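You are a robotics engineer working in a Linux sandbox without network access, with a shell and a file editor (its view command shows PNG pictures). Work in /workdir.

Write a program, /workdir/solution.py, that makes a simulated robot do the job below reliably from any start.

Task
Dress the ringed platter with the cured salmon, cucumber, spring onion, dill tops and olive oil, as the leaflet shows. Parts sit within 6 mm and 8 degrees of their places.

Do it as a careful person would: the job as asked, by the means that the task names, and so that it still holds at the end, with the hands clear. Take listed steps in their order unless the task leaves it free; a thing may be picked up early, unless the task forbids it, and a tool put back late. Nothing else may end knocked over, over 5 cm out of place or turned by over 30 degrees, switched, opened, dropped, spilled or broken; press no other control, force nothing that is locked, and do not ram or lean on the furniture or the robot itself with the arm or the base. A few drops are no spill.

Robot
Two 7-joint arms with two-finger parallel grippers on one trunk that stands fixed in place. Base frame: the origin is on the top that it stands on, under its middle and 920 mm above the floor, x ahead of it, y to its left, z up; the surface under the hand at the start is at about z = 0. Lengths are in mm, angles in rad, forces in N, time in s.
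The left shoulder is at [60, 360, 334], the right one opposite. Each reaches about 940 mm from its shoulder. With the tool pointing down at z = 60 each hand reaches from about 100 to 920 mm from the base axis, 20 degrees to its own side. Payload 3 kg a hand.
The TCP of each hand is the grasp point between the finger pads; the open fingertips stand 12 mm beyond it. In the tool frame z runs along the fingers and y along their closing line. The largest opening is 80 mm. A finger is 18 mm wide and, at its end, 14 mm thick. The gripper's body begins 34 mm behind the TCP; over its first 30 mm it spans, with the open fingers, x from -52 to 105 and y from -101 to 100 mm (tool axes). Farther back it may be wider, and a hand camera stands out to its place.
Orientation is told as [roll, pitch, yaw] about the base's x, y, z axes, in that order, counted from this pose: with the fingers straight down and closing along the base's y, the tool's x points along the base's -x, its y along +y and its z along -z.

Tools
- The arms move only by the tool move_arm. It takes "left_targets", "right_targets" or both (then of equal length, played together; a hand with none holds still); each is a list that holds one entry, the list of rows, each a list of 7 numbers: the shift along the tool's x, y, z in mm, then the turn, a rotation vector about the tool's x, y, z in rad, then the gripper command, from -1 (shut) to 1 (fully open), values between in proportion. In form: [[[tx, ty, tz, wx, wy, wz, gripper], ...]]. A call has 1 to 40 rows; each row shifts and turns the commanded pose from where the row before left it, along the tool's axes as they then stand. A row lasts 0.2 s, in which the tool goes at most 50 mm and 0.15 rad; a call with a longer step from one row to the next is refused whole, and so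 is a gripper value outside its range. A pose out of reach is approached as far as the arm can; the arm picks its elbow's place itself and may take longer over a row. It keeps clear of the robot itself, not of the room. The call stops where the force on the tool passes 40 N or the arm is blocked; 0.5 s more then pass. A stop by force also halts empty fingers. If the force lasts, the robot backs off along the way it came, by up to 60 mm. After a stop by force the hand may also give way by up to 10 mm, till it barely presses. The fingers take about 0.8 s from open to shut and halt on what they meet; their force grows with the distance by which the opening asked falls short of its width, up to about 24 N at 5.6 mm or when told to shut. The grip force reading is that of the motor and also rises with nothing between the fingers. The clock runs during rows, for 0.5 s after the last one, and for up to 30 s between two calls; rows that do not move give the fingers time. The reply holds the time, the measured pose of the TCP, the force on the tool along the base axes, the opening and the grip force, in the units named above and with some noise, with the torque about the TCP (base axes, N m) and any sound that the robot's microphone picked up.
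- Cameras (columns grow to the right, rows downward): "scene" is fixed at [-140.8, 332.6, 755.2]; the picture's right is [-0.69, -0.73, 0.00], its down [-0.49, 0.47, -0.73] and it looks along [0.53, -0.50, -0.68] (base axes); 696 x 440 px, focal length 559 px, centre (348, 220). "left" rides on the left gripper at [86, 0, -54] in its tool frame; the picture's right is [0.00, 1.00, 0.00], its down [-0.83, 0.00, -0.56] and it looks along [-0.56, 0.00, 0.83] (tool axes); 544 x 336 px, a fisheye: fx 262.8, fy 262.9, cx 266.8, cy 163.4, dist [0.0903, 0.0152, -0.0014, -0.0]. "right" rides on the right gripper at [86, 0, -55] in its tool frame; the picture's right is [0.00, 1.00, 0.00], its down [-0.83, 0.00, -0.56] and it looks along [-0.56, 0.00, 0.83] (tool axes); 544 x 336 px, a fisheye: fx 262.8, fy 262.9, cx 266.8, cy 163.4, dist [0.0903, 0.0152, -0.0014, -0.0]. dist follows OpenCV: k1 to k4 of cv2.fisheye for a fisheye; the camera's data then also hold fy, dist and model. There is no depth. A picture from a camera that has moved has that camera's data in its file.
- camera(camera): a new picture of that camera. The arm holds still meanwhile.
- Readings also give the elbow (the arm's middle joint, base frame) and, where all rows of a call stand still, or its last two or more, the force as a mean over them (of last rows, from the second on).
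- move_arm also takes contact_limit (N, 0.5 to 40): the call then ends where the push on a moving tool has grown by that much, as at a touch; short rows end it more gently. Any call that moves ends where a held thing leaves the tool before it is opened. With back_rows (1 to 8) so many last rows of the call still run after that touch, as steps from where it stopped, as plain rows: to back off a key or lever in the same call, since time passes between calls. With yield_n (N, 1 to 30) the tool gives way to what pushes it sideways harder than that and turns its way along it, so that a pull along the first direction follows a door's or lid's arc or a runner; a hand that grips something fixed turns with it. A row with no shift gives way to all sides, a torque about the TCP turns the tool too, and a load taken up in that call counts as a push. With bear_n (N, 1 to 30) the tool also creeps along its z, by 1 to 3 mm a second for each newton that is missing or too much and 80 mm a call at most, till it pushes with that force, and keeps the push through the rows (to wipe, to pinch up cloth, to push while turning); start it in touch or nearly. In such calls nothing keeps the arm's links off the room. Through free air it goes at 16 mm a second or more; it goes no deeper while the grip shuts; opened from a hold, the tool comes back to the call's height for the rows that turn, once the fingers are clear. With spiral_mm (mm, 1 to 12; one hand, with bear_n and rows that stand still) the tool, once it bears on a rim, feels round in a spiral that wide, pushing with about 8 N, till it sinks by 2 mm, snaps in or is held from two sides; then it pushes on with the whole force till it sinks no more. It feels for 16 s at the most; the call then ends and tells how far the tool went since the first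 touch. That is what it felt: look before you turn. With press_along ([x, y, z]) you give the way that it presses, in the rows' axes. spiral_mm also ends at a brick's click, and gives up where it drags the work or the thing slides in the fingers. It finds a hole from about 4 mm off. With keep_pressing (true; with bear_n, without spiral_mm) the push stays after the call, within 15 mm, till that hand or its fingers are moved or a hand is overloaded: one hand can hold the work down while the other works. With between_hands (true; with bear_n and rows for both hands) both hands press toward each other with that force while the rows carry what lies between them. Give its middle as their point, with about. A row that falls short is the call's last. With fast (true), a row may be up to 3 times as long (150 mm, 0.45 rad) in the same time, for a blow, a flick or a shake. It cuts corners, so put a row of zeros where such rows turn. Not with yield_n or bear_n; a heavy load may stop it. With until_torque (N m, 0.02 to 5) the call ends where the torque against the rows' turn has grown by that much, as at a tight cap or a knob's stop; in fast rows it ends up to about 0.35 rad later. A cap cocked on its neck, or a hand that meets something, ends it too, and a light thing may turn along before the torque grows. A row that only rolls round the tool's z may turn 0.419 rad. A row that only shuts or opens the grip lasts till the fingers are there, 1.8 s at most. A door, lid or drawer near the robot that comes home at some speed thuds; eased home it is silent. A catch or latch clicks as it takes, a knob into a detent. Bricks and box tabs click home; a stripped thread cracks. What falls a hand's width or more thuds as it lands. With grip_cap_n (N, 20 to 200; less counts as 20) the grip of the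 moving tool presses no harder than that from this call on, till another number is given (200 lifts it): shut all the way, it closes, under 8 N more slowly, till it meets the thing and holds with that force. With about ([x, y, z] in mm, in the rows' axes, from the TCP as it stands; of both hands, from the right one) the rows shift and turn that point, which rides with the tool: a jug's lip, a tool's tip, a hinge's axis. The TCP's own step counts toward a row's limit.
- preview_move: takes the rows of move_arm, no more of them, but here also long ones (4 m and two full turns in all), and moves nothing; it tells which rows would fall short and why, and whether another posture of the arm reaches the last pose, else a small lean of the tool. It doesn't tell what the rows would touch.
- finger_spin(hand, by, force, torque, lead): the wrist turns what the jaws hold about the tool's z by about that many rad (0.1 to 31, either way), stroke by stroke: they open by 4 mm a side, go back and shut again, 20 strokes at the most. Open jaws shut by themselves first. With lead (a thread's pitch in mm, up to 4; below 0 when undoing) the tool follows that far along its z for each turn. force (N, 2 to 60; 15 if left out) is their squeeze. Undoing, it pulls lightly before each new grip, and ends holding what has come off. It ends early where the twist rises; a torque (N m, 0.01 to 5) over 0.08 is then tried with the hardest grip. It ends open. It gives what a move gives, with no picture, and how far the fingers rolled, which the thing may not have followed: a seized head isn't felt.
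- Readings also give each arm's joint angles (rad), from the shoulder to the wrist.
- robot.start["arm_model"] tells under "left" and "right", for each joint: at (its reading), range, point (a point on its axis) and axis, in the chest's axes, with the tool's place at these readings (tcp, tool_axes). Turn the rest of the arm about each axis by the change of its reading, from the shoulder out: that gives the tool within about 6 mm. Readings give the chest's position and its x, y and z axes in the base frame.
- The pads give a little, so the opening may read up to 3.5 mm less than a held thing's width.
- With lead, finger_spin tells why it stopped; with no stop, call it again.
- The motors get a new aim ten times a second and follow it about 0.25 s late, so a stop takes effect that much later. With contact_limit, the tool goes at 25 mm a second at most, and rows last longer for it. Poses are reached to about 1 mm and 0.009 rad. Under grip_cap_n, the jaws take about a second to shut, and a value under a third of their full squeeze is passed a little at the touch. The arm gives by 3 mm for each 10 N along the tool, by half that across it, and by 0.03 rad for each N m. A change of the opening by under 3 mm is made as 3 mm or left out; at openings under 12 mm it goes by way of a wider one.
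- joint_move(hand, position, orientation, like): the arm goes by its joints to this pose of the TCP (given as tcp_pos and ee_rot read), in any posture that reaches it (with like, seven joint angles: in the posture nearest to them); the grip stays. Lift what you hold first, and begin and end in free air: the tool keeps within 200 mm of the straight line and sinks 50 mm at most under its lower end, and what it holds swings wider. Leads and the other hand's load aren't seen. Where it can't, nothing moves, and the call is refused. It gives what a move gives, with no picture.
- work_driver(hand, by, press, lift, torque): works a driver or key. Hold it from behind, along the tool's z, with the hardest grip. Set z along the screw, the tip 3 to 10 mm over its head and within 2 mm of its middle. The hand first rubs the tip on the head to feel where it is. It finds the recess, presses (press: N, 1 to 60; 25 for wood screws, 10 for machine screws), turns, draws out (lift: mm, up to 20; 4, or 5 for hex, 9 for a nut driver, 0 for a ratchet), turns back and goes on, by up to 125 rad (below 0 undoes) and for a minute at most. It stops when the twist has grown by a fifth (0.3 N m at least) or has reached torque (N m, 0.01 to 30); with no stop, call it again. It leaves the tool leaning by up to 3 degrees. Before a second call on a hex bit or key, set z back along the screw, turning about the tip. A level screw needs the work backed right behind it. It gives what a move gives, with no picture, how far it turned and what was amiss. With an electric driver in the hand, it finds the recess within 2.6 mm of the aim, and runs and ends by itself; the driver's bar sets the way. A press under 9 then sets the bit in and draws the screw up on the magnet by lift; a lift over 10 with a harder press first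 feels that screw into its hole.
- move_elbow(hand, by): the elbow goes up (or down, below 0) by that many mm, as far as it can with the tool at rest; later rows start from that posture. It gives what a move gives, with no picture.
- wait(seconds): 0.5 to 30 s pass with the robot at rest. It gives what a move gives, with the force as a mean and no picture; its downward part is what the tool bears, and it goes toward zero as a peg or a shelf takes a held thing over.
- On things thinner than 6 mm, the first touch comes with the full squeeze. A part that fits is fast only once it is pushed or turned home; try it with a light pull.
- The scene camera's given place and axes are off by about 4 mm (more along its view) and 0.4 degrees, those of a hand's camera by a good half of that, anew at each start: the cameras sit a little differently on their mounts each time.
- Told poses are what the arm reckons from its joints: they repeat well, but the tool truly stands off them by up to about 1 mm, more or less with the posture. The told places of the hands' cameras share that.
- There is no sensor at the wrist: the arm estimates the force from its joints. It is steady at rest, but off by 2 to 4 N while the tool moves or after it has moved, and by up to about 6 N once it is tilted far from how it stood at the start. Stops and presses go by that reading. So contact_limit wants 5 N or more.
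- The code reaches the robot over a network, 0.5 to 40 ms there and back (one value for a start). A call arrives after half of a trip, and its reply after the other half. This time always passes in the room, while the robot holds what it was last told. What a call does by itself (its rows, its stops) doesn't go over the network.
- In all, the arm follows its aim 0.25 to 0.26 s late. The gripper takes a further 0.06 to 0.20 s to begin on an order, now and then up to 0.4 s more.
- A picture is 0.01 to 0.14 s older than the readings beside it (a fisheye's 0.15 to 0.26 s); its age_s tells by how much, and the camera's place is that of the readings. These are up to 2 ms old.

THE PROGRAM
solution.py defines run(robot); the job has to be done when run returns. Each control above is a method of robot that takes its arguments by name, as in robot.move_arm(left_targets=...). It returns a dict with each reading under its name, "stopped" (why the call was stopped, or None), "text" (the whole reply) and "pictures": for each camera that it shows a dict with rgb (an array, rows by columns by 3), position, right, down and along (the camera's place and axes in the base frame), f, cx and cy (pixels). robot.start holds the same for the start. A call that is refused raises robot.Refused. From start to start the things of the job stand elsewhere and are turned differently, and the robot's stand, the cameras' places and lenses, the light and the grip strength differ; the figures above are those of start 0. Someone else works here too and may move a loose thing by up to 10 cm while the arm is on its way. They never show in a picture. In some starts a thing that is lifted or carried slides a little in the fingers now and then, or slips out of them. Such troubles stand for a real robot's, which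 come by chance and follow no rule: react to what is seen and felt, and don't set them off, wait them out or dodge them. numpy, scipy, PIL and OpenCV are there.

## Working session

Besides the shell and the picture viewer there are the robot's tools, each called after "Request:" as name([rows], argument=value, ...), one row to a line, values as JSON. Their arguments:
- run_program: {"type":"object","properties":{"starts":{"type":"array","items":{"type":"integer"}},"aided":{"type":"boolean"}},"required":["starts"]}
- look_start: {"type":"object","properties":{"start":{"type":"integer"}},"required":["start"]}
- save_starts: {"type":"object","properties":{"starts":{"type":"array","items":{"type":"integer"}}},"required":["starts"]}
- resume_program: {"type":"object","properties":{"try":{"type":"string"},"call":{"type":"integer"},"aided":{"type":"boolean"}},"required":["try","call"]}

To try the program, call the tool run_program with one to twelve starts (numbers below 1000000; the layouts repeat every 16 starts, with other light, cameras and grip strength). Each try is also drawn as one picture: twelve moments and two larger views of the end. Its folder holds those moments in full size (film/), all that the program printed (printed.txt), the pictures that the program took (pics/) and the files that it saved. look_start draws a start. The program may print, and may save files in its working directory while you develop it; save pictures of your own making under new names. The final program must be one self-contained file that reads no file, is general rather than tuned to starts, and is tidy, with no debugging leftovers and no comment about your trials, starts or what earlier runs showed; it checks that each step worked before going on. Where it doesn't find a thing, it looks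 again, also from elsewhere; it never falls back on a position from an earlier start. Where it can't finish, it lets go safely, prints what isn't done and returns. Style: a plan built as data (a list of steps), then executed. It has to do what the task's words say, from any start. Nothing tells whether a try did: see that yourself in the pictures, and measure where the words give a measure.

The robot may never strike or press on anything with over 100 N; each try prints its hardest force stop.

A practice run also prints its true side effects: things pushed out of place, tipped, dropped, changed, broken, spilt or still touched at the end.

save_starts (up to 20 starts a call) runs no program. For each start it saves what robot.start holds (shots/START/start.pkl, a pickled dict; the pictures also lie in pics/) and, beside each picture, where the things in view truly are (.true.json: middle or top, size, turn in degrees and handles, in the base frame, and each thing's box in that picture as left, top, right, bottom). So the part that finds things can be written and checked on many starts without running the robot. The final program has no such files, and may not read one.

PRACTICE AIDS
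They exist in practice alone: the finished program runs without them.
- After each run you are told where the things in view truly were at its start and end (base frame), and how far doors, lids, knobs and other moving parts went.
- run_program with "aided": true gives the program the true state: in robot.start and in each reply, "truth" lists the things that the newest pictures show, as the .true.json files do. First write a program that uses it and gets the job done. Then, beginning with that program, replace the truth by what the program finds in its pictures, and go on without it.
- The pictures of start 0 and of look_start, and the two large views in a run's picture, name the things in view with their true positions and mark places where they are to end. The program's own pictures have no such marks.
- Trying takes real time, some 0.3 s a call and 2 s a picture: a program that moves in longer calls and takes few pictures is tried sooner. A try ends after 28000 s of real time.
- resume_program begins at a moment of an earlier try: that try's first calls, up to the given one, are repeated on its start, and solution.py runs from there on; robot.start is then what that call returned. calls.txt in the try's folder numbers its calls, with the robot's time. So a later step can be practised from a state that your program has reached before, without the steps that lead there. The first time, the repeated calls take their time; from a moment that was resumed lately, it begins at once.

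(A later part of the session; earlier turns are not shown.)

```bash
cd /workdir/dev; cat src/85_cook.py
```

```text
# ---------------------------------------------------------------- dressing the platter

# A part of this kind goes on that ring (None: the middle one), into that part, at that height.
Step = namedtuple("Step", "kind ring into level")
CUP_RINGS, CURL_RINGS = (0, 2, 4), (1, 3, 5)
CUP_FLOOR = PLATTER_FLOOR + 9.0
PLAN = [
    Step(OIL, None, None, PLATTER_FLOOR),
    *(Step(CUP, ring, None, PLATTER_FLOOR) for ring in CUP_RINGS),
    *(Step(CURL, ring, None, PLATTER_FLOOR) for ring in CURL_RINGS),
    *(Step(SALMON, ring, CUP, CUP_FLOOR) for ring in CUP_RINGS),
    *(Step(ONION, ring, CURL, PLATTER_FLOOR) for ring in CURL_RINGS),
    *(Step(DILL, ring, SALMON, CUP_FLOOR) for ring in CUP_RINGS),
]
ATTEMPTS = 9
HOVER = 7.0   # how far above its receiver a part waits to be lined up
PLACE_TOLERANCE, TILT_TOLERANCE = 6.0, 8 * DEG
# A dill stem has play in its roll. Set against one side of the hole, it has no way left to fall.
STEM_SHIFT, STEM_LEAN = 1.0, 4.5 * DEG


def describe(step):
    ring = "the middle ring" if step.ring is None else f"ring {step.ring + 1}"
    return f"the {step.kind.name} on {ring}"


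class Cook:
    """Carries out the steps of a plan."""

    def __init__(self, robot, plan):
        self.scene = Scene()
        self.arms = right, left = [Arm(robot, side, self.scene) for side in ("right", "left")]
        right.other, left.other = left, right
        self.lookout = Lookout(self.arms, self.scene)
        self.attempts = dict.fromkeys(plan, 0)

    def carry_out(self):
        self.lookout.survey()
        while due := self.due_steps():
            self.attempt(due[0])
            if not self.due_steps():
                self.lookout.look_over_platter()

    def due_steps(self):
        return [step for step, attempts in self.attempts.items()
                if attempts < ATTEMPTS and not self.is_done(step)
                and (step.into is None or self.receiver(step))]

    def is_done(self, step):
        return any(part.step == step for part in self.scene.parts)

    def receiver(self, step):
        return next((part for part in self.scene.parts
                     if part.step and part.step[:2] == (step.into, step.ring)), None)

    def place(self, step):
        """Where the leaflet wants the foot of the step's part."""
        offset = 0 if step.ring is None else RING_CIRCLE * heading(step.ring * np.pi / 3)
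        return carried(self.scene.platter, (offset + step.level * UP)[None])[0]

    def seat(self, step):
        """Where the foot has to go to enter its receiver."""
        receiver = self.receiver(step)
        if receiver is None:
            return Seat(self.place(step), RING_TOP - step.level)
        top = receiver.at(receiver.kind.height)
        return Seat(np.r_[top[:2], step.level], top[2] - step.level)

    def fulfils(self, part, step):
        off = part.foot - self.place(step)
        return norm(off[:2]) < PLACE_TOLERANCE - 1.5 and off[2] < 3 and part.tilt < TILT_TOLERANCE

    def attempt(self, step):
        self.attempts[step] += 1
        if any(arm.load and arm.load.kind is not step.kind for arm in self.arms):
            self.empty_hands()
        try:
            holder = next((arm for arm in self.arms if arm.load), None) or self.fetch(step)
            if holder:
                self.deliver(holder, step)
        except Setback as setback:
            print(f"{describe(step)}: {setback}")
            self.notice_losses()
            if self.attempts[step] % 3 == 0:
                self.empty_hands()

    def fetch(self, step):
        """Get a part for the step into a hand that can seat it, and return that arm.

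        Returns None if a part turns out to sit in the step's place already.
        """
        seat = self.seat(step)
        near = seat.foot
        for _ in range(4):
            part = self.lookout.find(step.kind, near)
            if self.fulfils(part, step):
                part.step = step
                return None
            part.failures += 1
            grasp = plan_grasp(self.arms, part, seat)
            self.take(part, grasp)
            if grasp.goal is seat:
                return grasp.arm
            near = self.put_down(grasp.arm, grasp.goal).middle
        raise Setback("it does not come to lie handy")

    def take(self, part, grasp):
        arm, scene, name = grasp.arm, self.scene, part.kind.name
        arm.take_the_floor()
        arm.travel(grasp.approach.posture)
        view, top = arm.look(), arm.tool
        seen, agreement = fit(part, [view], scene, LEVEL, [part])
        shift = (seen.middle - part.middle) * (agreement > FAIR_AGREEMENT)
        if is_gone(part, [view], scene) or norm(shift) > 3:
            raise Setback(f"the {name} is not where it was")
        target = shifted(grasp.approach.tool, shift)
        try:
            arm.set_gap(grasp.holds.opening)
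            arm.move(shifted(target, unit(grasp.approach.way) * (part.kind.radius + 15)))
            if arm.move(target) > 2:
                raise Setback(f"the fingers met something on their way to the {name}")
            arm.squeeze(grasp.holds)
        except Setback:
            arm.shunned.append(target)
            arm.move(top)
            raise
        arm.load = centred(part.moved(inverse(shifted(arm.tool, -shift))))
        arm.opening = grasp.holds.opening
        scene.parts.remove(part)
        arm.move(top)
        arm.check_grip()

    def bring(self, arm, goal):
        """Carry the load to the free point above the goal."""
        delivery = find_delivery(arm, arm.q, arm.load, arm.opening, goal)
        if delivery is None:
            raise Setback(f"the {arm.side} hand cannot set its part down as it holds it")
        arm.take_the_floor()
        arm.travel(delivery.posture)
        arm.check_grip()
        return delivery

    def let_go(self, arm, way):
        """Open the fingers, draw back, and enter the part in the scene."""
        part, arm.load = arm.load.moved(arm.tool), None
        self.scene.parts.append(part)
        arm.set_gap(arm.opening)
        arm.move(shifted(arm.tool, way))
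        arm.set_gap(80)
        return part

    def put_down(self, arm, goal):
        delivery = self.bring(arm, goal)
        arm.move(delivery.tool)
        return self.let_go(arm, delivery.way)

    def deliver(self, arm, step):
        """Seat the load, with the other hand's camera watching, and check the result."""
        seat = self.seat(step)
        delivery = self.bring(arm, seat)
        watchers = self.post_watcher(arm, delivery, seat.foot + (seat.depth + 10) * UP)
        try:
            self.insert(arm, step, delivery.tool, watchers)
        except Setback:
            arm.move(shifted(delivery.tool, delivery.way))
            raise
        self.verify(self.let_go(arm, delivery.way), step, watchers)

    def post_watcher(self, arm, delivery, point):
        """Aim the other hand's camera at the point, from its own side. Returns who can see it."""
        watcher, watchers = arm.other, [arm]
        side = unit((watcher.chain.shoulder - point) * [1, 1, 0])
        across = arm.tool[:3, 1] * np.sign(arm.tool[:3, 1] @ side)
        near_by = (watcher.tool[:3, 3] - point) * [1, 1, 0]
        arm.claimed = arm.chain.follow(arm.q[None], -delivery.way, 2)[0][0]
        for distance, slant, toward in ((240, 60, side + 0.7 * across), (280, 45, side),
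                                        (380, 50, near_by)):
            with suppress(Setback):
                watcher.go_to_see(point, distance, slant * DEG, (), [toward])
                watchers.append(watcher)
                break
        arm.claimed = []
        return watchers

    def insert(self, arm, step, planned, watchers):
        """Line the load up just above its receiver, and lower it in."""
        height = (self.seat(step).depth + HOVER) * UP
        for _ in range(4):
            target = self.line_up(arm, step, planned, watchers)
            change = inverse(planned) @ target
            if norm(change[:3, 3]) > 15 or norm(rotation_vector(change[:3, :3])) > 14 * DEG:
                raise Setback("it has shifted in the fingers")
            correction = norm((shifted(target, height) - arm.tool)[:3, 3])
            arm.move(shifted(target, height))
            if correction < 2.5:
                break
        short = arm.move(target)
        arm.check_grip()
        if short > 2.5:
            raise Setback(f"it stopped {short:.0f} mm above its seat")

    def line_up(self, arm, step, planned, watchers):
        """Measure the load and its receiver; return the tool pose near `planned` that seats it."""
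        arm.check_grip()
        views = self.lookout.platter_views(watchers)
        held, receiver = self.measure_load(arm, views), self.receiver(step)
        with_load = replace(self.scene, parts=self.scene.parts + [held])
        if receiver and is_gone(receiver, views, with_load):
            receiver.step = None
            raise Setback(f"the {receiver.kind.name} is not where it was")
        side = unit(planned[:3, 0] * [1, 1, 0]) * (step.kind is DILL)
        foot = self.seat(step).foot + 0.7 * UP + STEM_SHIFT * side
        rotation = swing(planned[:3, :3] @ arm.load.axis, UP + STEM_LEAN * side) @ planned[:3, :3]
        return pose(foot - rotation @ arm.load.foot - arm.error, rotation)

    def measure_load(self, arm, views):
        """Bring up to date how the part sits in the fingers; it may have slid or swung there."""
        tool = shifted(arm.tool, arm.error)
        guess = arm.load.moved(tool)
        precise = guess.kind.slender and len(views) > 1
        held, agreement = fit(guess, views, self.scene, HELD if precise else SLID)
        if agreement < 0.3 or not precise and norm(held.middle - guess.middle) < 2.5:
            held = guess
        if agreement < (0.6 if len(views) > 1 else 0.3):
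            swings = pose(rotation=turn(np.eye(3)[1], np.arange(-60, 61, 15) * DEG))
            swung, better = max((fit(arm.load.moved(frame), views, self.scene, ROUGH)
                                 for frame in tool @ swings), key=lambda found: found[1])
            if better > max(agreement + 0.2, 0.6):
                held = swung
        arm.load = held.moved(inverse(tool))
        return held

    def verify(self, part, step, watchers):
        """Count the step as done if the part is seen to sit in its place."""
        views = self.lookout.platter_views(watchers)
        if not (measure_seated(part, views, self.scene) and self.fulfils(part, step)):
            views = self.lookout.views_round(part.middle)
            if not (measure_seated(part, views, self.scene) and self.fulfils(part, step)):
                raise Setback("it does not sit in its place")
        part.step = step

    def notice_losses(self):
        """Look for any part that has left the fingers, and for the platter if it has moved."""
        if self.lookout.platter_lost:
            self.lookout.find_platter_again()
        for arm in self.arms:
            if arm.load and not arm.has_grip():
                fallen, arm.load = arm.load.moved(arm.tool), None
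                arm.set_gap(80)
                with suppress(Setback):
                    self.lookout.search_round(fallen.middle)

    def empty_hands(self):
        """Set down what the hands hold: on a free spot, or else right where they are."""
        for arm in self.arms:
            for standing in (True, False):
                if arm.load and not (standing and arm.load.kind.slender):
                    with suppress(Setback):
                        self.put_down(arm, Stopover(free_spots(arm, arm.load), standing))
            if arm.load:
                way = arm.headroom() * UP
                arm.move(shifted(arm.tool, -way))
                self.let_go(arm, way)

    def step_back(self):
        self.empty_hands()
        for arm in self.arms:
            with suppress(Setback):
                arm.take_the_floor()


def run(robot):
    cook = Cook(robot, PLAN)
    try:
        cook.carry_out()
    except Setback as setback:
        print(f"Stopping: {setback}")
    cook.step_back()
    for step in PLAN:
        if not cook.is_done(step):
            print(f"Not done: {describe(step)}")
```

```bash
cd /workdir/dev; cat src/80_lookout.py src/52_fit.py
```

```text
# ---------------------------------------------------------------- keeping track of the counter

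SURVEY_HEIGHT, SWEEP_HEIGHT = 440.0, 290.0
# Where to look for the platter: ahead of the robot first, then farther to the sides.
SURVEY_SPOTS = [[(480, -400), (340, -280), (480, -130), (340, 20)],
                [(480, 150), (340, 280), (340, -560)]]
# Where to look for the parts, counted from the platter.
SWEEP_SPOTS = [(130, -280), (-70, -330), (-40, -200), (130, -100), (-80, -10), (130, 80),
               (-100, 170), (170, 260), (-60, 330), (200, 370)]


class Lookout:
    """Maps the counter with the hand cameras and keeps the map up to date."""

    def __init__(self, arms, scene):
        self.arms, self.scene = arms, scene
        self.sweeps = 0
        self.platter_lost = False

    def survey(self):
        arm, scene, views = self.arms[0], self.scene, []
        arm.take_the_floor()
        for spots in SURVEY_SPOTS:
            views += self.views_down([(x, y, SURVEY_HEIGHT) for x, y in spots], 90 * DEG)
            if self.find_platter(views):
                break
        else:
            raise Setback("the ringed platter is not to be seen")
        self.sweep(views)
        scene.unknown = 0.0

    def views_down(self, eyes, bearing):
        """Pictures straight down from as many of the places as a hand can reach."""
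        views = []
        for eye in eyes:
            for arm in self.arms:
                with suppress(Setback):
                    arm.take_the_floor()
                    views.append(arm.look_down(np.array(eye, float), bearing))
                    break
        return views

    def find_platter(self, views):
        """Enter the platter and the leaflet in the scene, and tell whether they were found."""
        scene = self.scene
        for middle, _ in sorted(find_discs(views), key=lambda disc: abs(disc[1] - PLATTER_RADIUS)):
            for arm in self.arms:
                arm.lens.white = platter_white(views, middle)
            leaflet = find_leaflet(views, middle)
            if leaflet is not None:
                scene.platter, scene.leaflet, scene.unknown = pose(middle), leaflet, DILL.height
                if self.calibrate(views):
                    return True
        return False

    def calibrate(self, survey):
        """Calibrate both cameras on the disc taken for the platter; tell whether it has rings."""
        scene, views = self.scene, list(survey)
        for arm in self.arms[::-1]:
            arm.take_the_floor()
            own = []
            for distance, slant in ((270, 15), (200, 35), (200, 35), (220, 30)):
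                target = scene.platter[:3, 3] + PLATTER_RIM * UP
                with suppress(Setback):
                    own.append(arm.look_at(target, distance, slant * DEG, own[1:]))
            views += own
        lenses = [arm.lens for arm in self.arms if any(view.lens is arm.lens for view in views)]
        middle, scene.platter_radius = fit_rim(views, scene.platter[:3, 3], lenses)
        for lens in lenses:
            lens.white = platter_white([view for view in views if view.lens is lens], middle)
        for view in views:
            view.masks.clear()
        clearness, bearing = ring_pattern(views[len(survey):], middle)
        scene.platter = pose(middle, turn(UP, bearing))
        return clearness > 0.04

    def sweep(self, earlier=()):
        """Look over the whole counter, from other places each time, and map it anew."""
        scene = self.scene
        middle = scene.platter[:3, 3] + 30 * min(self.sweeps, 1) * heading(2.4 * self.sweeps)
        self.sweeps += 1
        views = self.views_down([middle + (x, y, SWEEP_HEIGHT) for x, y in SWEEP_SPOTS], 0)
        views += earlier
        scene.rack = find_rack(views, scene)
        map_surfaces(views, scene)
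        self.review(views, (90, middle[1] - 370), (760, middle[1] + 440))

    def review(self, views, low, high):
        """Between two corners, forget the loose parts that are gone and enter the new ones."""
        scene = self.scene
        for part in scene.loose_parts():
            inside = (part.middle[:2] > low).all() and (part.middle[:2] < high).all()
            if inside and is_gone(part, best_views(views, part.middle), scene):
                scene.parts.remove(part)
        find_parts(views, scene, low, high)

    def views_of(self, point, distance, slant, sides):
        """A picture of the point for each entry of `sides`, which lists the sides to prefer."""
        views = []
        right, left = self.arms
        far = norm(point - right.chain.shoulder) > norm(point - left.chain.shoulder) + 130
        for toward in sides:
            for arm in (left, right) if right.load or far and not left.load else (right, left):
                with suppress(Setback):
                    arm.take_the_floor()
                    views.append(arm.look_at(point, distance, slant, views, toward))
                    break
        if len(views) < 2:
            raise Setback("no camera gets a look at a place")
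        return views

    def platter_views(self, arms):
        """A picture from each of the hands where it is, set right by the platter's rim."""
        views = [arm.look() for arm in arms]
        errors = [register(view, self.scene) for view in views]
        for arm, error in zip(arms, errors):
            arm.error = np.zeros(3) if error is None else error
        self.platter_lost = len(views) > 1 and all(error is None for error in errors)
        if self.platter_lost:
            raise Setback("the platter is not where it was")
        return views

    def views_round(self, point, distance=200):
        """Pictures of a point on the platter from three sides, set right by its rim."""
        views = self.views_of(point, distance, 45 * DEG, [()] * 3)
        for view in views:
            register(view, self.scene)
        return views

    def find_platter_again(self):
        scene, old = self.scene, self.scene.platter
        views = self.views_of(old[:3, 3], 330, 20 * DEG, [()] * 3)
        for middle, _ in find_discs(views):
            if norm(middle - old[:3, 3]) < 150:
                scene.platter = pose(middle, turn(UP, ring_pattern(views, middle)[1]))
                self.platter_lost = False
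        for part in set(scene.parts) - set(scene.loose_parts()):
            part.foot = part.moved(scene.platter @ inverse(old)).foot

    def look_over_platter(self):
        """Take back the steps whose parts are no longer on the platter."""
        views = self.views_round(self.scene.platter[:3, 3] + 30 * UP, 260)
        for part in self.scene.parts:
            if part.step and is_gone(part, views, self.scene):
                part.step = None

    def search_round(self, point):
        views = self.views_of(point * [1, 1, 0], 240, 28 * DEG, [()] * 4)
        self.review(views, point[:2] - 150, point[:2] + 150)

    def inspect(self, part):
        """Look closely at where the part was; return the part that is there now, or None."""
        scene, middle = self.scene, part.middle
        views = self.views_of(middle, 175, 32 * DEG, [()] * 3)
        scene.parts.remove(part)
        self.review(views, middle[:2] - 125, middle[:2] + 125)
        found = min(scene.loose_parts(), key=lambda other: norm(other.middle - middle), default=None)
        if found is None or norm(found.middle - middle) > 20:
            if is_gone(part, views, scene) or not measure(part, views, scene):
                return None
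            scene.parts.append(found := part)
        found.inspected, found.failures = True, part.failures
        if found.kind is SALMON and found.tilt > 60 * DEG:
            views = self.views_of(middle, 150, 55 * DEG, [[found.axis], [-found.axis]])
            turned = flat_end_down(found, views)
            found.foot, found.axis = turned.foot, turned.axis
        return found

    def inspect_lookalikes(self, kind):
        for part in self.scene.loose_parts():
            alike = (part.kind.colour, part.kind.slender) == (kind.colour, kind.slender)
            if alike and not part.inspected and part in self.scene.parts:
                self.inspect(part)
            if self.scene.loose_parts(kind):
                return

    def find(self, kind, near):
        """A loose part of the kind, freshly measured."""
        searches = [self.sweep, lambda: self.inspect_lookalikes(kind)]
        for _ in range(10):
            loose = self.scene.loose_parts(kind)
            if loose:
                part = self.inspect(min(loose, key=lambda p: (p.failures, norm(p.middle - near))))
                if part and part.kind is kind:
                    return part
            elif searches:
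                searches.pop(0)()
        raise Setback(f"no {kind.name} is to be seen")
# ---------------------------------------------------------------- measuring a part

# How far a guess may be off: sideways, in height, in tilt; and how far to search for edges.
Doubt = namedtuple("Doubt", "sideways height tilt reaches")
ROUGH = Doubt(12.0, 4.0, 20 * DEG, (9, 6, 4, 2.5, 2))
CLOSE = Doubt(4.0, 4.0, 12 * DEG, (5, 3, 2))
LEVEL = Doubt(8.0, 0.02, 0.02 * DEG, (5, 3, 2))
HELD = Doubt(3.0, 3.0, 6 * DEG, (7, 5, 3, 2))
SLID = Doubt(2.0, 2.0, 0.02 * DEG, (7, 5, 3, 2))
SOCKETED = Doubt(4.0, 0.02, 1 * DEG, (4, 2))
Edges = namedtuple("Edges", "points spots normals weights")


def silhouette(part, view):
    """Points of the part's frame that outline its colour in the view, and their pixel normals."""
    points = np.vstack([circle(radius, height, 40) for height, radius in part.kind.outline])
    spots = view.project(carried(part.frame, points)).astype(np.float32)
    if part.kind is OIL:
        seen = [cv2.pointPolygonTest(spots[40:] if k < 40 else spots[:40], spot.tolist(), False) > 0
                for k, spot in enumerate(spots)]
        if sum(seen) < 8:
            return np.zeros((0, 3)), np.zeros((0, 2))
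        points, spots = points[seen], spots[seen]
    hull = cv2.convexHull(spots, returnPoints=False)[:, 0]
    hull = np.r_[hull, hull[0]]
    way = np.r_[0, np.cumsum(norm(np.diff(spots[hull], axis=0)))]
    marks = np.linspace(0, way[-1], 72, endpoint=False)
    piece = np.searchsorted(way, marks, "right") - 1
    normals = unit(spots[hull[piece + 1]] - spots[hull[piece]])[:, ::-1] * [1, -1]
    points = np.stack([np.interp(marks, way, column) for column in points[hull].T], -1)
    real = points[:, 2] < (part.kind.outline[-1][0] - 0.1 if part.kind.slender else np.inf)
    return points[real], normals[real]


def colour_edges(part, view, reach):
    """Where the part's colour ends, searched across its expected outline."""
    points, normals = silhouette(part, view)
    spots = view.project(carried(part.frame, points))
    size = view.pixel_size(part.middle)
    steps = np.arange(-int(2 * reach / size) - 8, int(2 * reach / size) + 9) / 2
    lines = spots[:, None] + steps[:, None] * normals[:, None]
    kernel = np.r_[np.ones(6), 0, -np.ones(6)] / 6

    def filtered(values, weights):
        return ndimage.correlate1d(values, weights, axis=1, mode="nearest")

    colours = sample(view.rgb, lines)
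    if part.kind is ONION:  # its stalk fades from green to white
        contrast = norm(filtered(np.sqrt(colours / view.lens.white), kernel))
        fall = filtered(sample(view.mask("stalk"), lines), kernel.clip(0)) * np.tanh(4 * contrast)
    else:
        fall = filtered(sample(view.mask(part.kind.colour), lines), kernel)
    best = (fall * (1 - 0.5 * (steps / steps[-1]) ** 2)).argmax(1)
    change = norm(ndimage.gaussian_filter1d(colours, 1.2, axis=1, order=1))
    change = change ** 4 * np.exp(-((steps - steps[best, None] + 0.3) / 1.7) ** 2) + 1e-12
    spots = spots + ((change * steps).sum(1) / change.sum(1))[:, None] * normals
    return Edges(points, spots, normals, ramp(fall[np.arange(len(best)), best], 0.25, 0.6))


def rim_band(part, view, reach):
    """Where the bright rim on top of a cup or dish is seen."""
    height, radius, width = part.kind.rim
    outward = circle(1.0, 0, 48)
    steps = np.arange(-reach - width, reach + width + 0.01, 0.25)
    lines = view.project(carried(part.frame, outward[:, None] * (radius + steps)[:, None]
                                 + height * UP))
    level = np.sqrt(sample(view.rgb, lines) @ ([0.0, 0.4, 0.6] / view.lens.white))
    rise = ndimage.gaussian_filter1d(level, 2.0, order=1, mode="nearest")
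    half = round(2 * width)
    band = np.sqrt(np.maximum(rise[:, :-2 * half], 0) * np.maximum(-rise[:, 2 * half:], 0))
    band *= 1 - 0.5 * (steps[half:-half] / steps[half]) ** 2
    spots = lines[np.arange(len(lines)), half + band.argmax(1)]
    ring = lines[:, len(steps) // 2]
    along = unit(np.roll(ring, 1, 0) - np.roll(ring, -1, 0))
    return Edges(radius * outward + height * UP, spots, along[:, ::-1] * [1, -1],
                 ramp(band.max(1), 0.004, 0.015))


def seen_edges(part, view, scene, reach, but):
    """All edges of the part that nothing hides in the view."""
    found = [colour_edges(part, view, reach)]
    if part.kind.rim and angle_between(view.eye - part.at(part.kind.height), part.axis) < 62 * DEG:
        found.append(rim_band(part, view, reach))
    edges = Edges(*(np.concatenate(column) for column in zip(*found)))
    points = carried(part.frame, edges.points)
    clear = view.shows(points) & view.shows(points, edges.spots)
    clear &= ~scene.hides(points, view.eye, but)
    return Edges(*(column[clear] for column in edges))


def fit(guess, views, scene, doubt, but=()):
    """The part as the views show it, and the share of its edges that bear this out."""
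    scales = np.array([doubt.sideways, doubt.sideways, doubt.height, doubt.tilt, doubt.tilt])
    across = guess.frame[:3, :2]

    def changed(values):
        change = values * scales
        spin = rotation_matrix(across @ change[3:])
        return pose(guess.middle + change[:3], spin) @ pose(-guess.middle)

    def misses(values, seen):
        frame = changed(values)
        return np.concatenate([((view.project(carried(frame, edges.points)) - edges.spots)
                                * edges.normals).sum(-1) / blur for view, edges, blur in seen])

    values = np.zeros(5)
    for reach in doubt.reaches:
        part, seen = guess.moved(changed(values)), []
        back = inverse(changed(values)) @ part.frame
        for view in views:
            edges = seen_edges(part, view, scene, reach, but)
            blur = np.hypot(0.7, 0.6 / view.pixel_size(part.middle))
            seen.append((view, edges._replace(points=carried(back, edges.points)), blur))
        if sum(len(edges.points) for _, edges, _ in seen) < 12:
            return guess, 0.0
        weights = np.concatenate([edges.weights for _, edges, _ in seen])
        for _ in range(4):
            miss = misses(values, seen)
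            slopes = np.stack([misses(values + 0.01 * e, seen) - miss for e in np.eye(5)], 1) / 0.01
            trust = 0.2 * weights / (1 + (miss / (0.6 * reach)) ** 2)
            values = values - np.linalg.solve(slopes.T * trust @ slopes + np.eye(5),
                                              slopes.T * trust @ miss + values)
    agreement = weights * np.exp(-(misses(values, seen) / 2) ** 2)
    return guess.moved(changed(values)), agreement.mean()


def overlaps(parts, views, scene, but=()):
    """How well each of some accounts of one part covers the patch of its colour, from 0 to 1."""
    shared, joint = np.zeros(len(parts)), np.full(len(parts), 1e-6)
    for view in views:
        drawn = np.zeros((len(parts), *view.rgb.shape[:2]), np.uint8)
        for image, part in zip(drawn, parts):
            crown = [circle(radius, height, 12) for height, radius in part.kind.crown]
            for points in [silhouette(part, view)[0], np.reshape(crown, (-1, 3))]:
                points = carried(part.frame, points)
                points = points[scene.rack_distance(points) > -1]
                if len(points):
                    spots = (8 * view.project(points)).astype(np.int32)
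                    cv2.fillConvexPoly(image, cv2.convexHull(spots), 1, shift=3)
        size = view.pixel_size(parts[0].middle)
        window = cv2.dilate(drawn.max(0), np.ones((3, 3)), iterations=1 + int(9 / size))
        window = (window * view.unexplained(scene, but) > 0) & (view.clear_depth > 1000)
        seen, drawn = view.mask(parts[0].kind.colour)[window], drawn[:, window]
        shared += size * np.minimum(drawn, seen).sum(1)
        joint += size * np.maximum(drawn, seen).sum(1)
    return shared / joint
```

```bash
cd /workdir/dev; cat src/54_detect.py src/40_view.py; cat x_dev.py; cat k.sh d.sh c.sh ed.py rl.py mk.sh
```

```text
# ---------------------------------------------------------------- finding parts

VOXEL = 4.0
FAIR_AGREEMENT = 0.45


def carve(views, points, colour, scene):
    """How surely each point lies in something of the colour that is none of the known parts."""
    flat = points.reshape(-1, 3)
    hits, misses, open_ = np.zeros(len(flat)), np.zeros(len(flat)), np.arange(len(flat))
    for view in views:
        spots = view.project(flat[open_])
        shown = view.shows(flat[open_], spots)
        weight = sample(view.unexplained(scene), spots[shown])
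        value = sample(cv2.dilate(view.mask(colour), np.ones((2, 2))), spots[shown] + 0.5)
        hits[open_[shown]] += weight * value
        misses[open_[shown]] += weight * (1 - value)
        open_ = open_[misses[open_] < 3.5 + 2 * hits[open_]]
    return (hits / (hits + misses + 0.01) * ramp(hits, 1.0, 1.5)).reshape(points.shape[:-1])


def best_views(views, point, count=5):
    """Views that show the surroundings of the point from near by and from different sides."""
    around = point + circle(22, 0, 8)
    worth = np.array([view.shows(around).mean() ** 2 / view.pixel_size(point) for view in views])
    lines = np.array([view.eye - point for view in views])
    chosen = []
    while len(chosen) < count and worth.max() > 0.01:
        chosen.append(views[worth.argmax()])
        worth *= ramp(angle_between(lines, lines[worth.argmax()]), 0, 30 * DEG)
    return chosen


def face_colours(part, views, height, radii):
    """Colours on rings across the part at that height, from the view that faces them best."""
    outward = part.axis * np.sign(height - part.kind.height / 2)
    points = carried(part.frame, circle(np.array(radii)[:, None, None], height, 36))
    facing = [np.cos(angle_between(view.eye - part.middle, outward)) * view.shows(points).mean()
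              for view in views]
    view = views[np.argmax(facing)]
    return sample(view.rgb, view.project(points)) * 100 / view.lens.white


def paleness(part, views):
    """How pale the green on top of the part is: a cup's cut face is, a curl's skin is not."""
    r, g, b = np.moveaxis(face_colours(part, views, 25, (15, 17, 19, 21)), -1, 0)
    return np.median((b / (g + 5) * (b < 0.9 * g)).max(0))


def turned_round(part):
    return Part(part.kind, part.at(part.kind.outline[-1][0]), -part.axis)


def flat_end_down(part, views):
    """A lying salmon roll, with its foot at the end that is smooth."""
    roughness = [np.log(face_colours(part, views, height, (7, 9, 11))[..., 0] + 6).std()
                 for height, _ in part.kind.outline]
    return part if roughness[0] < roughness[1] else turned_round(part)


def settled(part, views, scene, but=()):
    """A part that seems to stand level or in the rack, taken as standing exactly so."""
    if part.kind.slender:
        if part.tilt < 25 * DEG:
            foot = np.r_[part.middle[:2], RACK_FLOOR]
            if scene.rack_distance(foot[None])[0] < 0:
                return fit(Part(part.kind, foot, UP), views, scene, SOCKETED, but)[0]
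        return part
    ground = scene.support(part.foot[None])[0]
    ends = np.array([part.foot, part.at(part.kind.height)])
    lying = np.r_[part.middle[:2], ground + part.kind.outline[0][1]]
    if abs(part.axis[2]) < 0.2 and norm(part.middle - lying) < 4 and not np.ptp(scene.support(ends)):
        axis = unit(part.axis * [1, 1, 0])
        return Part(part.kind, lying - axis * part.kind.height / 2, axis)
    level = np.ptp(scene.support(part.foot + circle(0.3 * part.kind.radius, 0, 8))) == 0
    if part.tilt > (10 if level else 6) * DEG or abs(part.foot[2] - ground) > 3.5:
        return part
    if scene.support(part.foot + circle(part.kind.radius - 2, 0, 16)).max() > ground:
        return part
    return fit(Part(part.kind, np.r_[part.middle[:2], ground], UP), views, scene, LEVEL, but)[0]


def round_part_at(middle, kind, views, scene):
    """The best account of a round part at about that place, and how well it agrees."""
    def attempt(kind, axis):
        return fit(Part(kind, middle - axis * kind.height / 2, axis), views, scene, ROUGH)

    part, agreement = attempt(kind, UP)
    if kind is CURL:
        cup, as_cup = attempt(CUP, UP)
        if paleness(part, views) + as_cup - agreement > 0.22:
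            part, agreement = cup, as_cup
    if kind is SALMON or part.kind is CURL and agreement < 0.55:
        lying = max((attempt(kind, axis) for axis in circle(1.0, 0, 8)[:4]), key=lambda f: f[1])
        if lying[1] > agreement + 0.04:
            part, agreement = lying
    if part.tilt > 130 * DEG:
        part = turned_round(part)
    return part, agreement


def find_round_parts(views, scene, points, kind):
    """Enter in the scene the parts of the kind's colour and size that it lacks."""
    filled = carve(views, points, kind.colour, scene) * scene.may_hold_part(points)
    sides = np.array([1.25 * kind.radius, 1.25 * kind.radius, 4 if kind is OIL else 16]) / VOXEL
    if kind is OIL:
        sides[:2] = 4
    solid = ndimage.uniform_filter(filled, sides.round()) > 0.68
    score = ndimage.gaussian_filter(filled, kind.radius / VOXEL / 2, mode="constant") * solid
    raised = points[..., 2] - scene.support(points[:, :, :1]) - kind.height / 2
    score *= np.where(np.abs(raised) < 6, 2, 1)
    while score.max() > 0:
        index = np.unravel_index(score.argmax(), score.shape)
        middle = points[index] - UP * (raised[index] if abs(raised[index]) < 6 else 0)
        score *= norm((points - middle) * [1, 1, 0.4]) > 1.3 * kind.radius
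        part, agreement = round_part_at(middle, kind, best_views(views, middle), scene)
        part.agreement = agreement
        if agreement > FAIR_AGREEMENT and scene.has_room_for(part):
            scene.parts.append(part)


def longest_streak(filled, points):
    """The two ends of the best filled straight line of voxels, or None."""
    seeds = np.argwhere(filled > 0.6)
    if not len(seeds):
        return None
    seeds = seeds[::1 + len(seeds) // 1500]
    rise = (np.arange(300) + 0.5) / 300
    ways = heading(2.4 * np.arange(300)) * np.sqrt(1 - rise ** 2)[:, None] + rise[:, None] * UP
    soft = 0.7 * filled + 0.3 * ndimage.gaussian_filter(filled, 1.0)

    def along(seed, way, steps):
        index = seed[..., None, :] + way[..., None, :] * steps[:, None]
        return ndimage.map_coordinates(soft, np.moveaxis(index, -1, 0), order=1)

    score = along(seeds[:, None], ways, np.linspace(-6.5, 6.5, 10)).mean(-1)
    k, j = np.unravel_index(score.argmax(), score.shape)
    if score[k, j] < 0.33:
        return None
    steps = np.arange(0, 14, 0.5)
    ends = [sign * steps[np.cumsum(along(seeds[k], sign * ways[j], steps) - 0.3).argmax()]
            for sign in (-1, 1)]
    return [points[tuple(seeds[k])] + VOXEL * end * ways[j] for end in ends]


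def find_parts_in_rack(views, scene, points):
    """Enter in the scene the parts in the holes of the rack that it lacks."""
    for foot in carried(scene.rack, np.array([(x, 0, RACK_FLOOR) for x in RACK_HOLES])):
        stalk = foot + circle(1.5, 0, 4) + UP * np.arange(26, 56, 3)[:, None, None]
        if (norm(points[..., 0, :] - foot).min() < 10 and scene.has_room_for(Part(ONION, foot, UP))
                and carve(views, stalk, "green", scene).mean() > 0.5):
            near = best_views(views, foot + 40 * UP)
            guesses = [fit(Part(kind, foot, UP), near, scene, SOCKETED)[0] for kind in (ONION, DILL)]
            cover = overlaps(guesses, near, scene)
            if cover.max() > 0.25:
                scene.parts.append(guesses[cover.argmax()])
                guesses[cover.argmax()].cover = cover


def find_slender_parts(views, scene, points):
    """Enter in the scene the onion brushes and dill tops that it lacks."""
    filled = carve(views, points, "green", scene) * scene.may_hold_part(points)
    while (ends := longest_streak(filled, points)) is not None:
        middle, axis = np.mean(ends, 0), unit(ends[1] - ends[0] + 1e-3 * UP)
        near = best_views(views, middle)
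        guesses = [Part(kind, head - way * (kind.height + 1), way) for kind in (ONION, DILL)
                   for head, way in zip(ends, (-axis, axis))]
        guesses = [fit(guess, near, scene, ROUGH)[0] for guess in guesses]
        guesses = [replace(guess, foot=guess.at(shift)) for guess in guesses
                   for shift in range(-32, 25, 4)]
        cover = overlaps(guesses, near, scene)
        part, agreement = fit(guesses[cover.argmax()], near, scene, CLOSE)
        part.cover = cover.reshape(4,-1).max(1)
        streak = Part(ONION, middle - axis * ONION.height / 2, axis)
        filled *= streak.distance(points) > 1
        part.agreement = agreement
        if agreement > FAIR_AGREEMENT and scene.has_room_for(part):
            scene.parts.append(part)
            left = filled > 0.1
            filled[left] = carve(views, points[left], "green", scene)


def find_parts(views, scene, low, high):
    """Enter in the scene all parts between two corners of the counter that it lacks."""
    points = np.stack(np.mgrid[low[0]:high[0]:VOXEL, low[1]:high[1]:VOXEL, 2:96:VOXEL], -1)
    known = len(scene.parts)
    for kind in (CURL, SALMON, OIL):
        find_round_parts(views, scene, points, kind)
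    if scene.rack is not None:
        find_parts_in_rack(views, scene, points)
    find_slender_parts(views, scene, points)
    for part in scene.parts[known:]:
        measure(part, views, scene)
    for part in scene.parts[known:][::-1]:
        if not scene.has_room_for(part):
            scene.parts.remove(part)


def is_gone(part, views, scene):
    """Whether a view has a free sight of where the part was, and does not show it there."""
    if part.kind.slender:
        core = np.array([part.at(h) for h in np.linspace(4, 0.85 * part.kind.height, 16)])
    else:
        height = part.kind.outline[0][0] + 3 if part.kind is OIL else 0.75 * part.kind.height
        core = carried(part.frame, circle(0.55 * part.kind.radius, height, 16))
    shares = []
    for view in views:
        free = view.shows(core) & ~scene.hides(core, view.eye, [part])
        if free.sum() > 5:
            mask = cv2.dilate(view.mask(part.kind.colour), np.ones((5, 5)))
            shares.append(sample(mask, view.project(core[free])).mean())
    return bool(shares) and np.mean(shares) < 0.6


def measure(part, views, scene):
    """Bring a part of the scene up to date, and tell whether the views bear it out."""
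    views = best_views(views, part.middle)
    found, agreement = fit(part, views, scene, CLOSE, [part])
    part.agreement = agreement
    if agreement < FAIR_AGREEMENT:
        return False
    found = settled(found, views, scene, [part])
    part.foot, part.axis = found.foot, found.axis
    return True


def measure_seated(part, views, scene):
    """The same for a part that was set into another; a slender one can only lean on its foot."""
    found, agreement = fit(part, views, scene, LEVEL, [part])
    needed = 0.3 if part.kind is OIL else FAIR_AGREEMENT  # its rim hardly shows against white
    if agreement < needed or is_gone(part, views, scene):
        return False
    if part.kind.slender:
        part.axis = unit(found.at(part.kind.outline[-1][0] - 4) - part.foot)
    else:
        part.foot = found.foot
    return True
# ---------------------------------------------------------------- pictures


class Lens:
    """A hand camera: its fisheye, its white, and how it sits against where it is said to sit."""

    def __init__(self, picture):
        self.focal = np.array([picture["f"], picture["fy"]])
        self.centre = np.array([picture["cx"], picture["cy"]])
        self.terms = [*picture["dist"][::-1], 1.0]
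        self.correction = np.eye(4)
        self.white = None

    def project(self, points):
        across = np.maximum(np.hypot(points[..., 0], points[..., 1]), 1e-9)
        angle = np.minimum(np.arctan2(across, points[..., 2]), 1.8)
        bent = angle * np.polyval(self.terms, angle * angle)
        return points[..., :2] * (bent / across)[..., None] * self.focal + self.centre


def camera_pose(picture):
    axes = np.array([picture["right"], picture["down"], picture["along"]]).T
    return pose(picture["position"], Rotation.from_matrix(axes).as_matrix())


def sample(image, spots):
    """The image's values at pixel places (..., 2)."""
    if image.ndim == 3:
        return np.stack([sample(image[..., k], spots) for k in range(3)], -1)
    return ndimage.map_coordinates(image, [spots[..., 1], spots[..., 0]], np.float32, order=1,
                                   mode="nearest")


def ramp(value, low, high):
    return np.clip((value - low) / (high - low), 0, 1)


def between(value, low, high, soft):
    return ramp(np.minimum(value - low, high - value), -soft, soft)


# Tests on red, green and blue, which are scaled so that the platter has 100 of each.
COLOURS = {
    "green": lambda r, g, b: ramp((1.15 * g - r - 0.15 * b - 0.6) / (g + 4), 0.02, 0.1) * (b < g),
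    "stalk": lambda r, g, b: ramp(g / (r + 0.5), 0.9, 0.96) * between(b / (g + 0.5), 0.2, 0.95, 0.05),
    "red": lambda r, g, b: ramp((r - 1.55 * g) / (r + 5), 0.02, 0.16),
    "yellow": lambda r, g, b: between((r - 1.5) / (g + 0.5), 0.96, 1.27, 0.04)
    * ramp((b + 1) / (g + 0.5), 0.44, 0.3),
    "wood": lambda r, g, b: between(r / (g + 0.5), 1.14, 1.5, 0.04)
    * between(b / (g + 0.5), 0.35, 0.9, 0.05) * ramp(g, 16, 26),
    "pale": lambda r, g, b: between(b / (r + 0.5), 0.75, 1.35, 0.06) * ramp(g, 25, 40),
    "white": lambda r, g, b: between(b / (r + 0.5), 0.8, 1.3, 0.06) * ramp(g, 50, 66),
    "grey": lambda r, g, b: between(b / (r + 0.5), 0.65, 1.4, 0.06) * ramp(g, 66, 50)
    * (1 - COLOURS["green"](r, g, b)),
    "blue": lambda r, g, b: ramp(b / (g + 3), 1.2, 1.6),
    "dark": lambda r, g, b: ramp(np.maximum(r, b), 32, 22) * (1 - COLOURS["green"](r, g, b)),
}


class View:
    """One picture of a hand camera, with the places where the robot itself is in the way."""

    def __init__(self, picture, lens, tool, gap, bodies):
        self.rgb, self.lens = np.asarray(picture["rgb"]), lens
        self.told = camera_pose(picture)
        self.masks = {}
        self.clear_depth = np.full(self.rgb.shape[:2], 5000, np.float32)
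        hand = np.split(finger_points(gap), 2)
        hand += [np.array([(x, y + d, z) for x in (-20, 24) for d in (0, 20) for z in (-34, -50)])
                 for y in range(-100, 100, 20)]
        for ball in sorted(bodies, key=lambda ball: -norm(ball[:3] - self.eye)):
            sight = ball[:3] - self.eye
            if angle_between(sight, self.told[:3, 2]) < 1.3:
                self.cover(carried(pose(ball[:3], swing(UP, sight)), circle(ball[3], 0, 16)),
                           norm(sight))
        for points in hand:
            self.cover(carried(tool, points), 0, margin=9)
        self.clear_depth[[0, 1, -2, -1]] = self.clear_depth[:, [0, 1, -2, -1]] = 0

    def cover(self, points, depth, margin=0):
        hull = cv2.convexHull(self.project(points).round().astype(np.int32))
        cv2.fillConvexPoly(self.clear_depth, hull, float(depth))
        cv2.polylines(self.clear_depth, [hull], True, float(depth), 2 * margin + 1)

    @property
    def frame(self):
        return self.told @ self.lens.correction

    @property
    def eye(self):
        return self.frame[:3, 3]

    def project(self, points):
        frame = self.frame
        return self.lens.project((points - frame[:3, 3]) @ frame[:3, :3])

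    def shows(self, points, spots=None):
        """Whether each point is in the picture and not behind the robot."""
        spots = self.project(points) if spots is None else spots
        index = np.clip(spots.round().astype(int), 0, np.array(self.rgb.shape[1::-1]) - 1)
        return self.clear_depth[index[..., 1], index[..., 0]] > norm(points - self.eye)

    def unexplained(self, scene, but=()):
        """An image that is 0 where the leaflet or a known part shows, and 1 elsewhere."""
        image = np.ones(self.rgb.shape[:2], np.uint8)
        cv2.fillPoly(image, [self.project(scene.leaflet_outline()).astype(np.int32)], 0)
        for part in set(scene.parts) - set(but):
            for low, high, radius in part.kind.bulk:
                points = np.vstack([circle(radius + 3, h, 16) for h in (low - 2, high + 3)])
                spots = self.project(carried(part.frame, points))
                if angle_between(part.middle - self.eye, self.told[:3, 2]) < 1.3:
                    cv2.fillConvexPoly(image, cv2.convexHull(spots.round().astype(np.int32)), 0)
        return image

    def pixel_size(self, point):
        return norm(point - self.eye) / self.lens.focal[0]

    def mask(self, colour):
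        """How surely each pixel has the colour, from 0 to 1."""
        if colour not in self.masks:
            smooth = cv2.GaussianBlur(self.rgb.astype(np.float32), (0, 0), 0.8)
            r, g, b = np.moveaxis(smooth * (100 / self.lens.white), -1, 0)
            self.masks[colour] = COLOURS[colour](r, g, b).astype(np.float32)
        return self.masks[colour]


def consensus(views, points, image_of, prior=0.0):
    """The mean, over the views that show each point, of an image made from each view."""
    total, weight = np.zeros(points.shape[:-1]), np.full(points.shape[:-1], prior + 1e-6)
    for view in views:
        spots = view.project(points)
        shown = view.shows(points, spots)
        total += shown * sample(image_of(view), spots)
        weight += shown
    return total / weight


def coloured(views, points, colour):
    return consensus(views, points, lambda view: view.mask(colour))
# ---- development wrapper
import pickle,time,sys,copy,traceback
np.set_printoptions(precision=1,suppress=True,linewidth=200)
LOG=[];TR=[[]];CLOCK=[0];OUT=open('dev.txt','w')
def say(*a): print(f'{CLOCK[0]:6.0f} v{len(LOG)}',*a,file=OUT,flush=True)
def pp(p): return f'{p.kind.name[-4:]} {p.middle} t{p.tilt/DEG:.0f}' if p else 'None'
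def near(p):
    T=[t for t in TR[0] if t['name'][-4:]==p.kind.name[-4:]]
    if not T: return ''
    t=min(T,key=lambda t:norm(p.middle-t['centre']));return f"| err {p.middle-t['centre']} T{t['tilt']}"
def raw(p): return p and (p.kind.name,p.foot,p.axis,p.step and PLAN.index(p.step))
def hook(cls,name,after=None,before=None):
    f=getattr(cls,name) if cls else globals()[name]
    def g(*a,**k):
        b=before and before(*a,**k)
        try: r=f(*a,**k)
        except Setback as e: say('  setback in',name,e);raise
        after and after(r,*a,**k);return r
    setattr(cls,name,g) if cls else globals().__setitem__(name,g)
_run=run;_print=print;SEEN=[]
def print(*a,**k):
    if k: return _print(*a,**k)
    say('PRINT',*a);SEEN.append(a)
    if len(SEEN)<4 or 'views' in a: _print(*a)
def run(robot):
    t0=time.time();C=[]
    for n in ('camera','move_arm','joint_move','wait'):
        def w(f=getattr(robot,n),n=n,**k):
            d=f(**k);CLOCK[0]=d.get('time',CLOCK[0])
            if n=='camera': TR[0]=d.get('truth') or []
            if d.get('stopped'): say('  STOP',n,d['stopped'][11:75])
            return d
        setattr(robot,n,w)
    hook(Cook,'__init__',lambda r,s,*a:C.append(s))
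    def view(r,s,picture,lens,tool,gap,bodies):
        arm=[a for a in C[0].arms if a.lens is lens][0];sc=C[0].scene
        tag=[f.name for f in traceback.extract_stack() if f.name not in('g','view','look','look_at','<listcomp>')][-3:]
        LOG.append(dict(picture=dict(picture,rgb=cv2.imencode('.png',picture['rgb'])[1]),tool=tool,gap=gap,bodies=bodies.astype(np.float32),tag=tag,side=arm.side,truth=TR[0],time=CLOCK[0],
            parts=[raw(p) for p in sc.parts],arms={a.side:dict(tool=a.tool,q=a.q,gap=a.gap,load=raw(a.load),opening=a.opening) for a in C[0].arms},step=STEP[0]))
    STEP=[None];hook(View,'__init__',view)
    def st(s,step): STEP[0]=PLAN.index(step);s.is_done(step) or say('==',describe(step))
    hook(Cook,'attempt',before=st)
    hook(Lookout,'sweep',lambda r,s,*a:say('sweep',len(s.scene.parts),[pp(p) for p in s.scene.loose_parts()]))
    hook(Lookout,'inspect',lambda r,s,p:say('inspect',pp(r),r and near(r),'n',len(s.scene.parts)))
    hook(Lookout,'search_round',lambda r,s,p:say('search',p,len(s.scene.parts),pp(s.scene.parts[-1])))
    def desc(g,arms,p,seat):
        t=g.approach.tool;l=p.moved(inverse(t));h=carried(inverse(p.frame),t[None,:3,3])[0]
        say(f"plan {g.arm.side} {type(g.goal).__name__}{getattr(g.goal,'standing','')} cost {g.cost:.1f} lean {angle_between(t[:3,2],-UP)/DEG*np.sign(t[2,0]):.0f} axis {np.degrees(np.arctan2(l.axis[0],-l.axis[2])):.0f} h {h[2]:.0f} off {norm(h[:2]):.0f} w {g.holds.pinch.width}")
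    hook(None,'plan_grasp',desc)
    hook(Arm,'set_gap',lambda r,s,*a:traceback.extract_stack()[-3].name=='squeeze' and (s.grip_force>.5 or s.asked_gap<33) and say('squeeze ask %.1f gap'%s.asked_gap,s.gap,'F',s.grip_force))
    hook(Arm,'move',lambda r,s,t,*a,**k:r>.8 and say('move short',(s.tool-t)[:3,3],'F',s.grip_force))
    hook(Arm,'travel');hook(Arm,'travel_to_any');hook(Cook,'take');hook(Cook,'deliver')
    def ft(r,guess,views,scene,doubt,but=()):
        who=traceback.extract_stack()[-3].name
        if who in('take','measure_seated','measure_load'): say(' fit',who,'moved',r[0].middle-guess.middle,'%.0f deg a%.2f'%(angle_between(r[0].axis,guess.axis)/DEG,r[1]),pp(r[0]),near(r[0]),*([a.error for a in C[0].arms] if who!='take' else []))
    hook(None,'fit',ft)
    hook(None,'is_gone',lambda r,p,*a:r and say('GONE',pp(p),traceback.extract_stack()[-3].name))
    EXTRA(locals())
    try: _run(robot)
    except Exception: say(traceback.format_exc());print(traceback.format_exc()[-600:])
    finally:
        sc=dict(vars(C[0].scene));sc['parts']=[raw(p) for p in sc['parts']]
        pickle.dump((LOG,sc,{a.side:(a.lens.correction,a.lens.white) for a in C[0].arms}),open('log.pkl','wb'));print(len(LOG),'views',round(time.time()-t0),'s');OUT.close()
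def EXTRA(env): pass
#!/bin/bash
# k.sh run kindword [exclude]: the log of the steps with that word
awk -v w="$2" '/ == /{on=index($0,w)} on' /workdir/runs/$1/dev.txt | grep -v -E "setback in|fit take|changed by as|the force on the tool changed|sweep|move short \[[- ]*[01]\.[0-9 ][- ]*[01]\.[0-9 ][- ]*[01]\.[0-9 ]?\]|${3:-zzzz}" | sed -E 's/ +/ /g; s/^ ?[0-9]+ //; s/\[ /[/g; s/fit measure_load moved/ML/; s/fit measure_seated moved/MS/; s/\] \[[-0-9. ]*\]$/]/; s/(T[0-9]+) \[.*/\1/; s/PRINT the [a-z ]* on /P /; s/ n 1[0-9]$//' | python3 -c "
import sys,re
last=''
for l in sys.stdin:
    l=l.rstrip();m=re.search(r'squeeze ask (\S+) gap (\S+) F (\S+)',l)
    if m: print(' '+'/'.join(m.groups()),end='');continue
    if ' ML ' in l and l.split()[:2]==last.split()[:2]: continue
    print('\n'+l[:120],end='');last=l
print()"
#!/bin/bash
# d.sh run from to [grep -v pattern]
awk -v a=${2:-0} -v b=${3:-99999} '$1>=a && $1<=b' /workdir/runs/$1/dev.txt | grep -v -E "setback in|fit take|changed by as|the force on the tool changed|sweep|move short \[[- ]*[01]\.[0-9 ][- ]*[01]\.[0-9 ][- ]*[01]\.[0-9 ]?\]|${4:-zzzz}" | sed -E 's/ +/ /g; s/\[ /[/g; s/fit measure_load moved/ML/; s/\] \[[-0-9. ]*\]$/]/; s/(T[0-9]+) \[.*/\1/; s/PRINT the [a-z ]* on /P /' | cut -c1-125
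#!/bin/bash
# c.sh run t0 t1 : calls in a time window
python3 - "$@" <<'P'
import sys,re
for l in open(f'/workdir/runs/{sys.argv[1]}/calls.txt'):
    m=re.search(r'([0-9.]+) s',l)
    if m and float(sys.argv[2])<=float(m.group(1))<=float(sys.argv[3]): print(l.strip()[:70],end=' | ')
print()
P
def sub(f,a,b,n=1):
    import glob
    f=glob.glob(f'/workdir/dev/src/{f}*')[0] if f[0].isdigit() else f
    s=open(f).read(); assert a in s,(f,a); assert n==0 or s.count(a)==1,(f,a,s.count(a)); open(f,'w').write(s.replace(a,b))
def cut(f,a,b,new):
    "replace from a up to (not including) b"
    import glob
    f=glob.glob(f'/workdir/dev/src/{f}*')[0] if f[0].isdigit() else f
    s=open(f).read(); i=s.index(a); j=s.index(b,i+1) if b else len(s); open(f,'w').write(s[:i]+new+s[j:])
"load the log of a dev run"
import pickle,glob,numpy as np,cv2,lib
from lib import *
from data import crop,overlay,compare
from mont import mont
np.set_printoptions(precision=1,suppress=True,linewidth=200)
KINDS={k.name:k for k in (OIL,CUP,CURL,SALMON,ONION,DILL)}
def cooked(r): return r and Part(KINDS[r[0]],r[1],r[2],None if r[3] is None else PLAN[r[3]])
def pp(p): return f'{p.kind.name[-4:]} {p.middle} t{p.tilt/DEG:.0f}' if p else 'None'
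class Run:
    def __init__(s,name):
        s.dir=sorted(glob.glob(f'/workdir/runs/*{name}' if '_' in str(name) else f'/workdir/runs/*_start{name}'))[-1]
        s.L,s.sc,s.cal=pickle.load(open(s.dir+'/log.pkl','rb'));s.lens={}
    def view(s,k):
        e=s.L[k];p=dict(e['picture'],rgb=cv2.imdecode(e['picture']['rgb'],1))
        if e['side'] not in s.lens:
            l=s.lens[e['side']]=Lens(p);l.correction,l.white=s.cal[e['side']]
        return View(p,s.lens[e['side']],e['tool'],e['gap'],e['bodies'])
    def scene(s,k=None):
        d=dict(s.sc);d['parts']=[cooked(r) for r in (d['parts'] if k is None else s.L[k]['parts'])]
        return Scene(**{k:v for k,v in d.items() if k in Scene.__dataclass_fields__})
    def where(s,tag): return [k for k,e in enumerate(s.L) if tag in e['tag']]
    def truth(s,k,p):
        T=[t for t in s.L[k]['truth'] if t['name'][-4:]==p.kind.name[-4:] and norm(p.middle-t['centre'])<30]
        return min(T,key=lambda t:norm(p.middle-t['centre'])) if T else None
    def cook(s,k):
        "a Cook on a kinematic stand-in, in the state of view k"
        import sim
        n=int(s.dir.split('start')[-1]);rb=sim.Fake(n);rb.note=print;e=s.L[k]
        Arm.has_grip=lambda s:True;c=Cook(rb);cols=c.scene.columns;vars(c.scene).update(vars(s.scene(k)));c.scene.columns=cols
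        for a in c.arms:
            d=e['arms'][a.side];rb.d[a.side+'_finger_gap']=d['gap'];a.read(rb.put(a.side,d['q']));a.load=cooked(d['load']);a.opening=d['opening'];a.asked_gap=min(d['gap'],80)
        return c
#!/bin/bash
# usage: mk.sh out file...   joins the source parts
out=$1; shift
python3 - "$out" "$@" <<'P'
import sys
open(sys.argv[1],'w').write('\n\n'.join(open(f).read().rstrip('\n')+'\n' for f in sys.argv[2:]))
P
```

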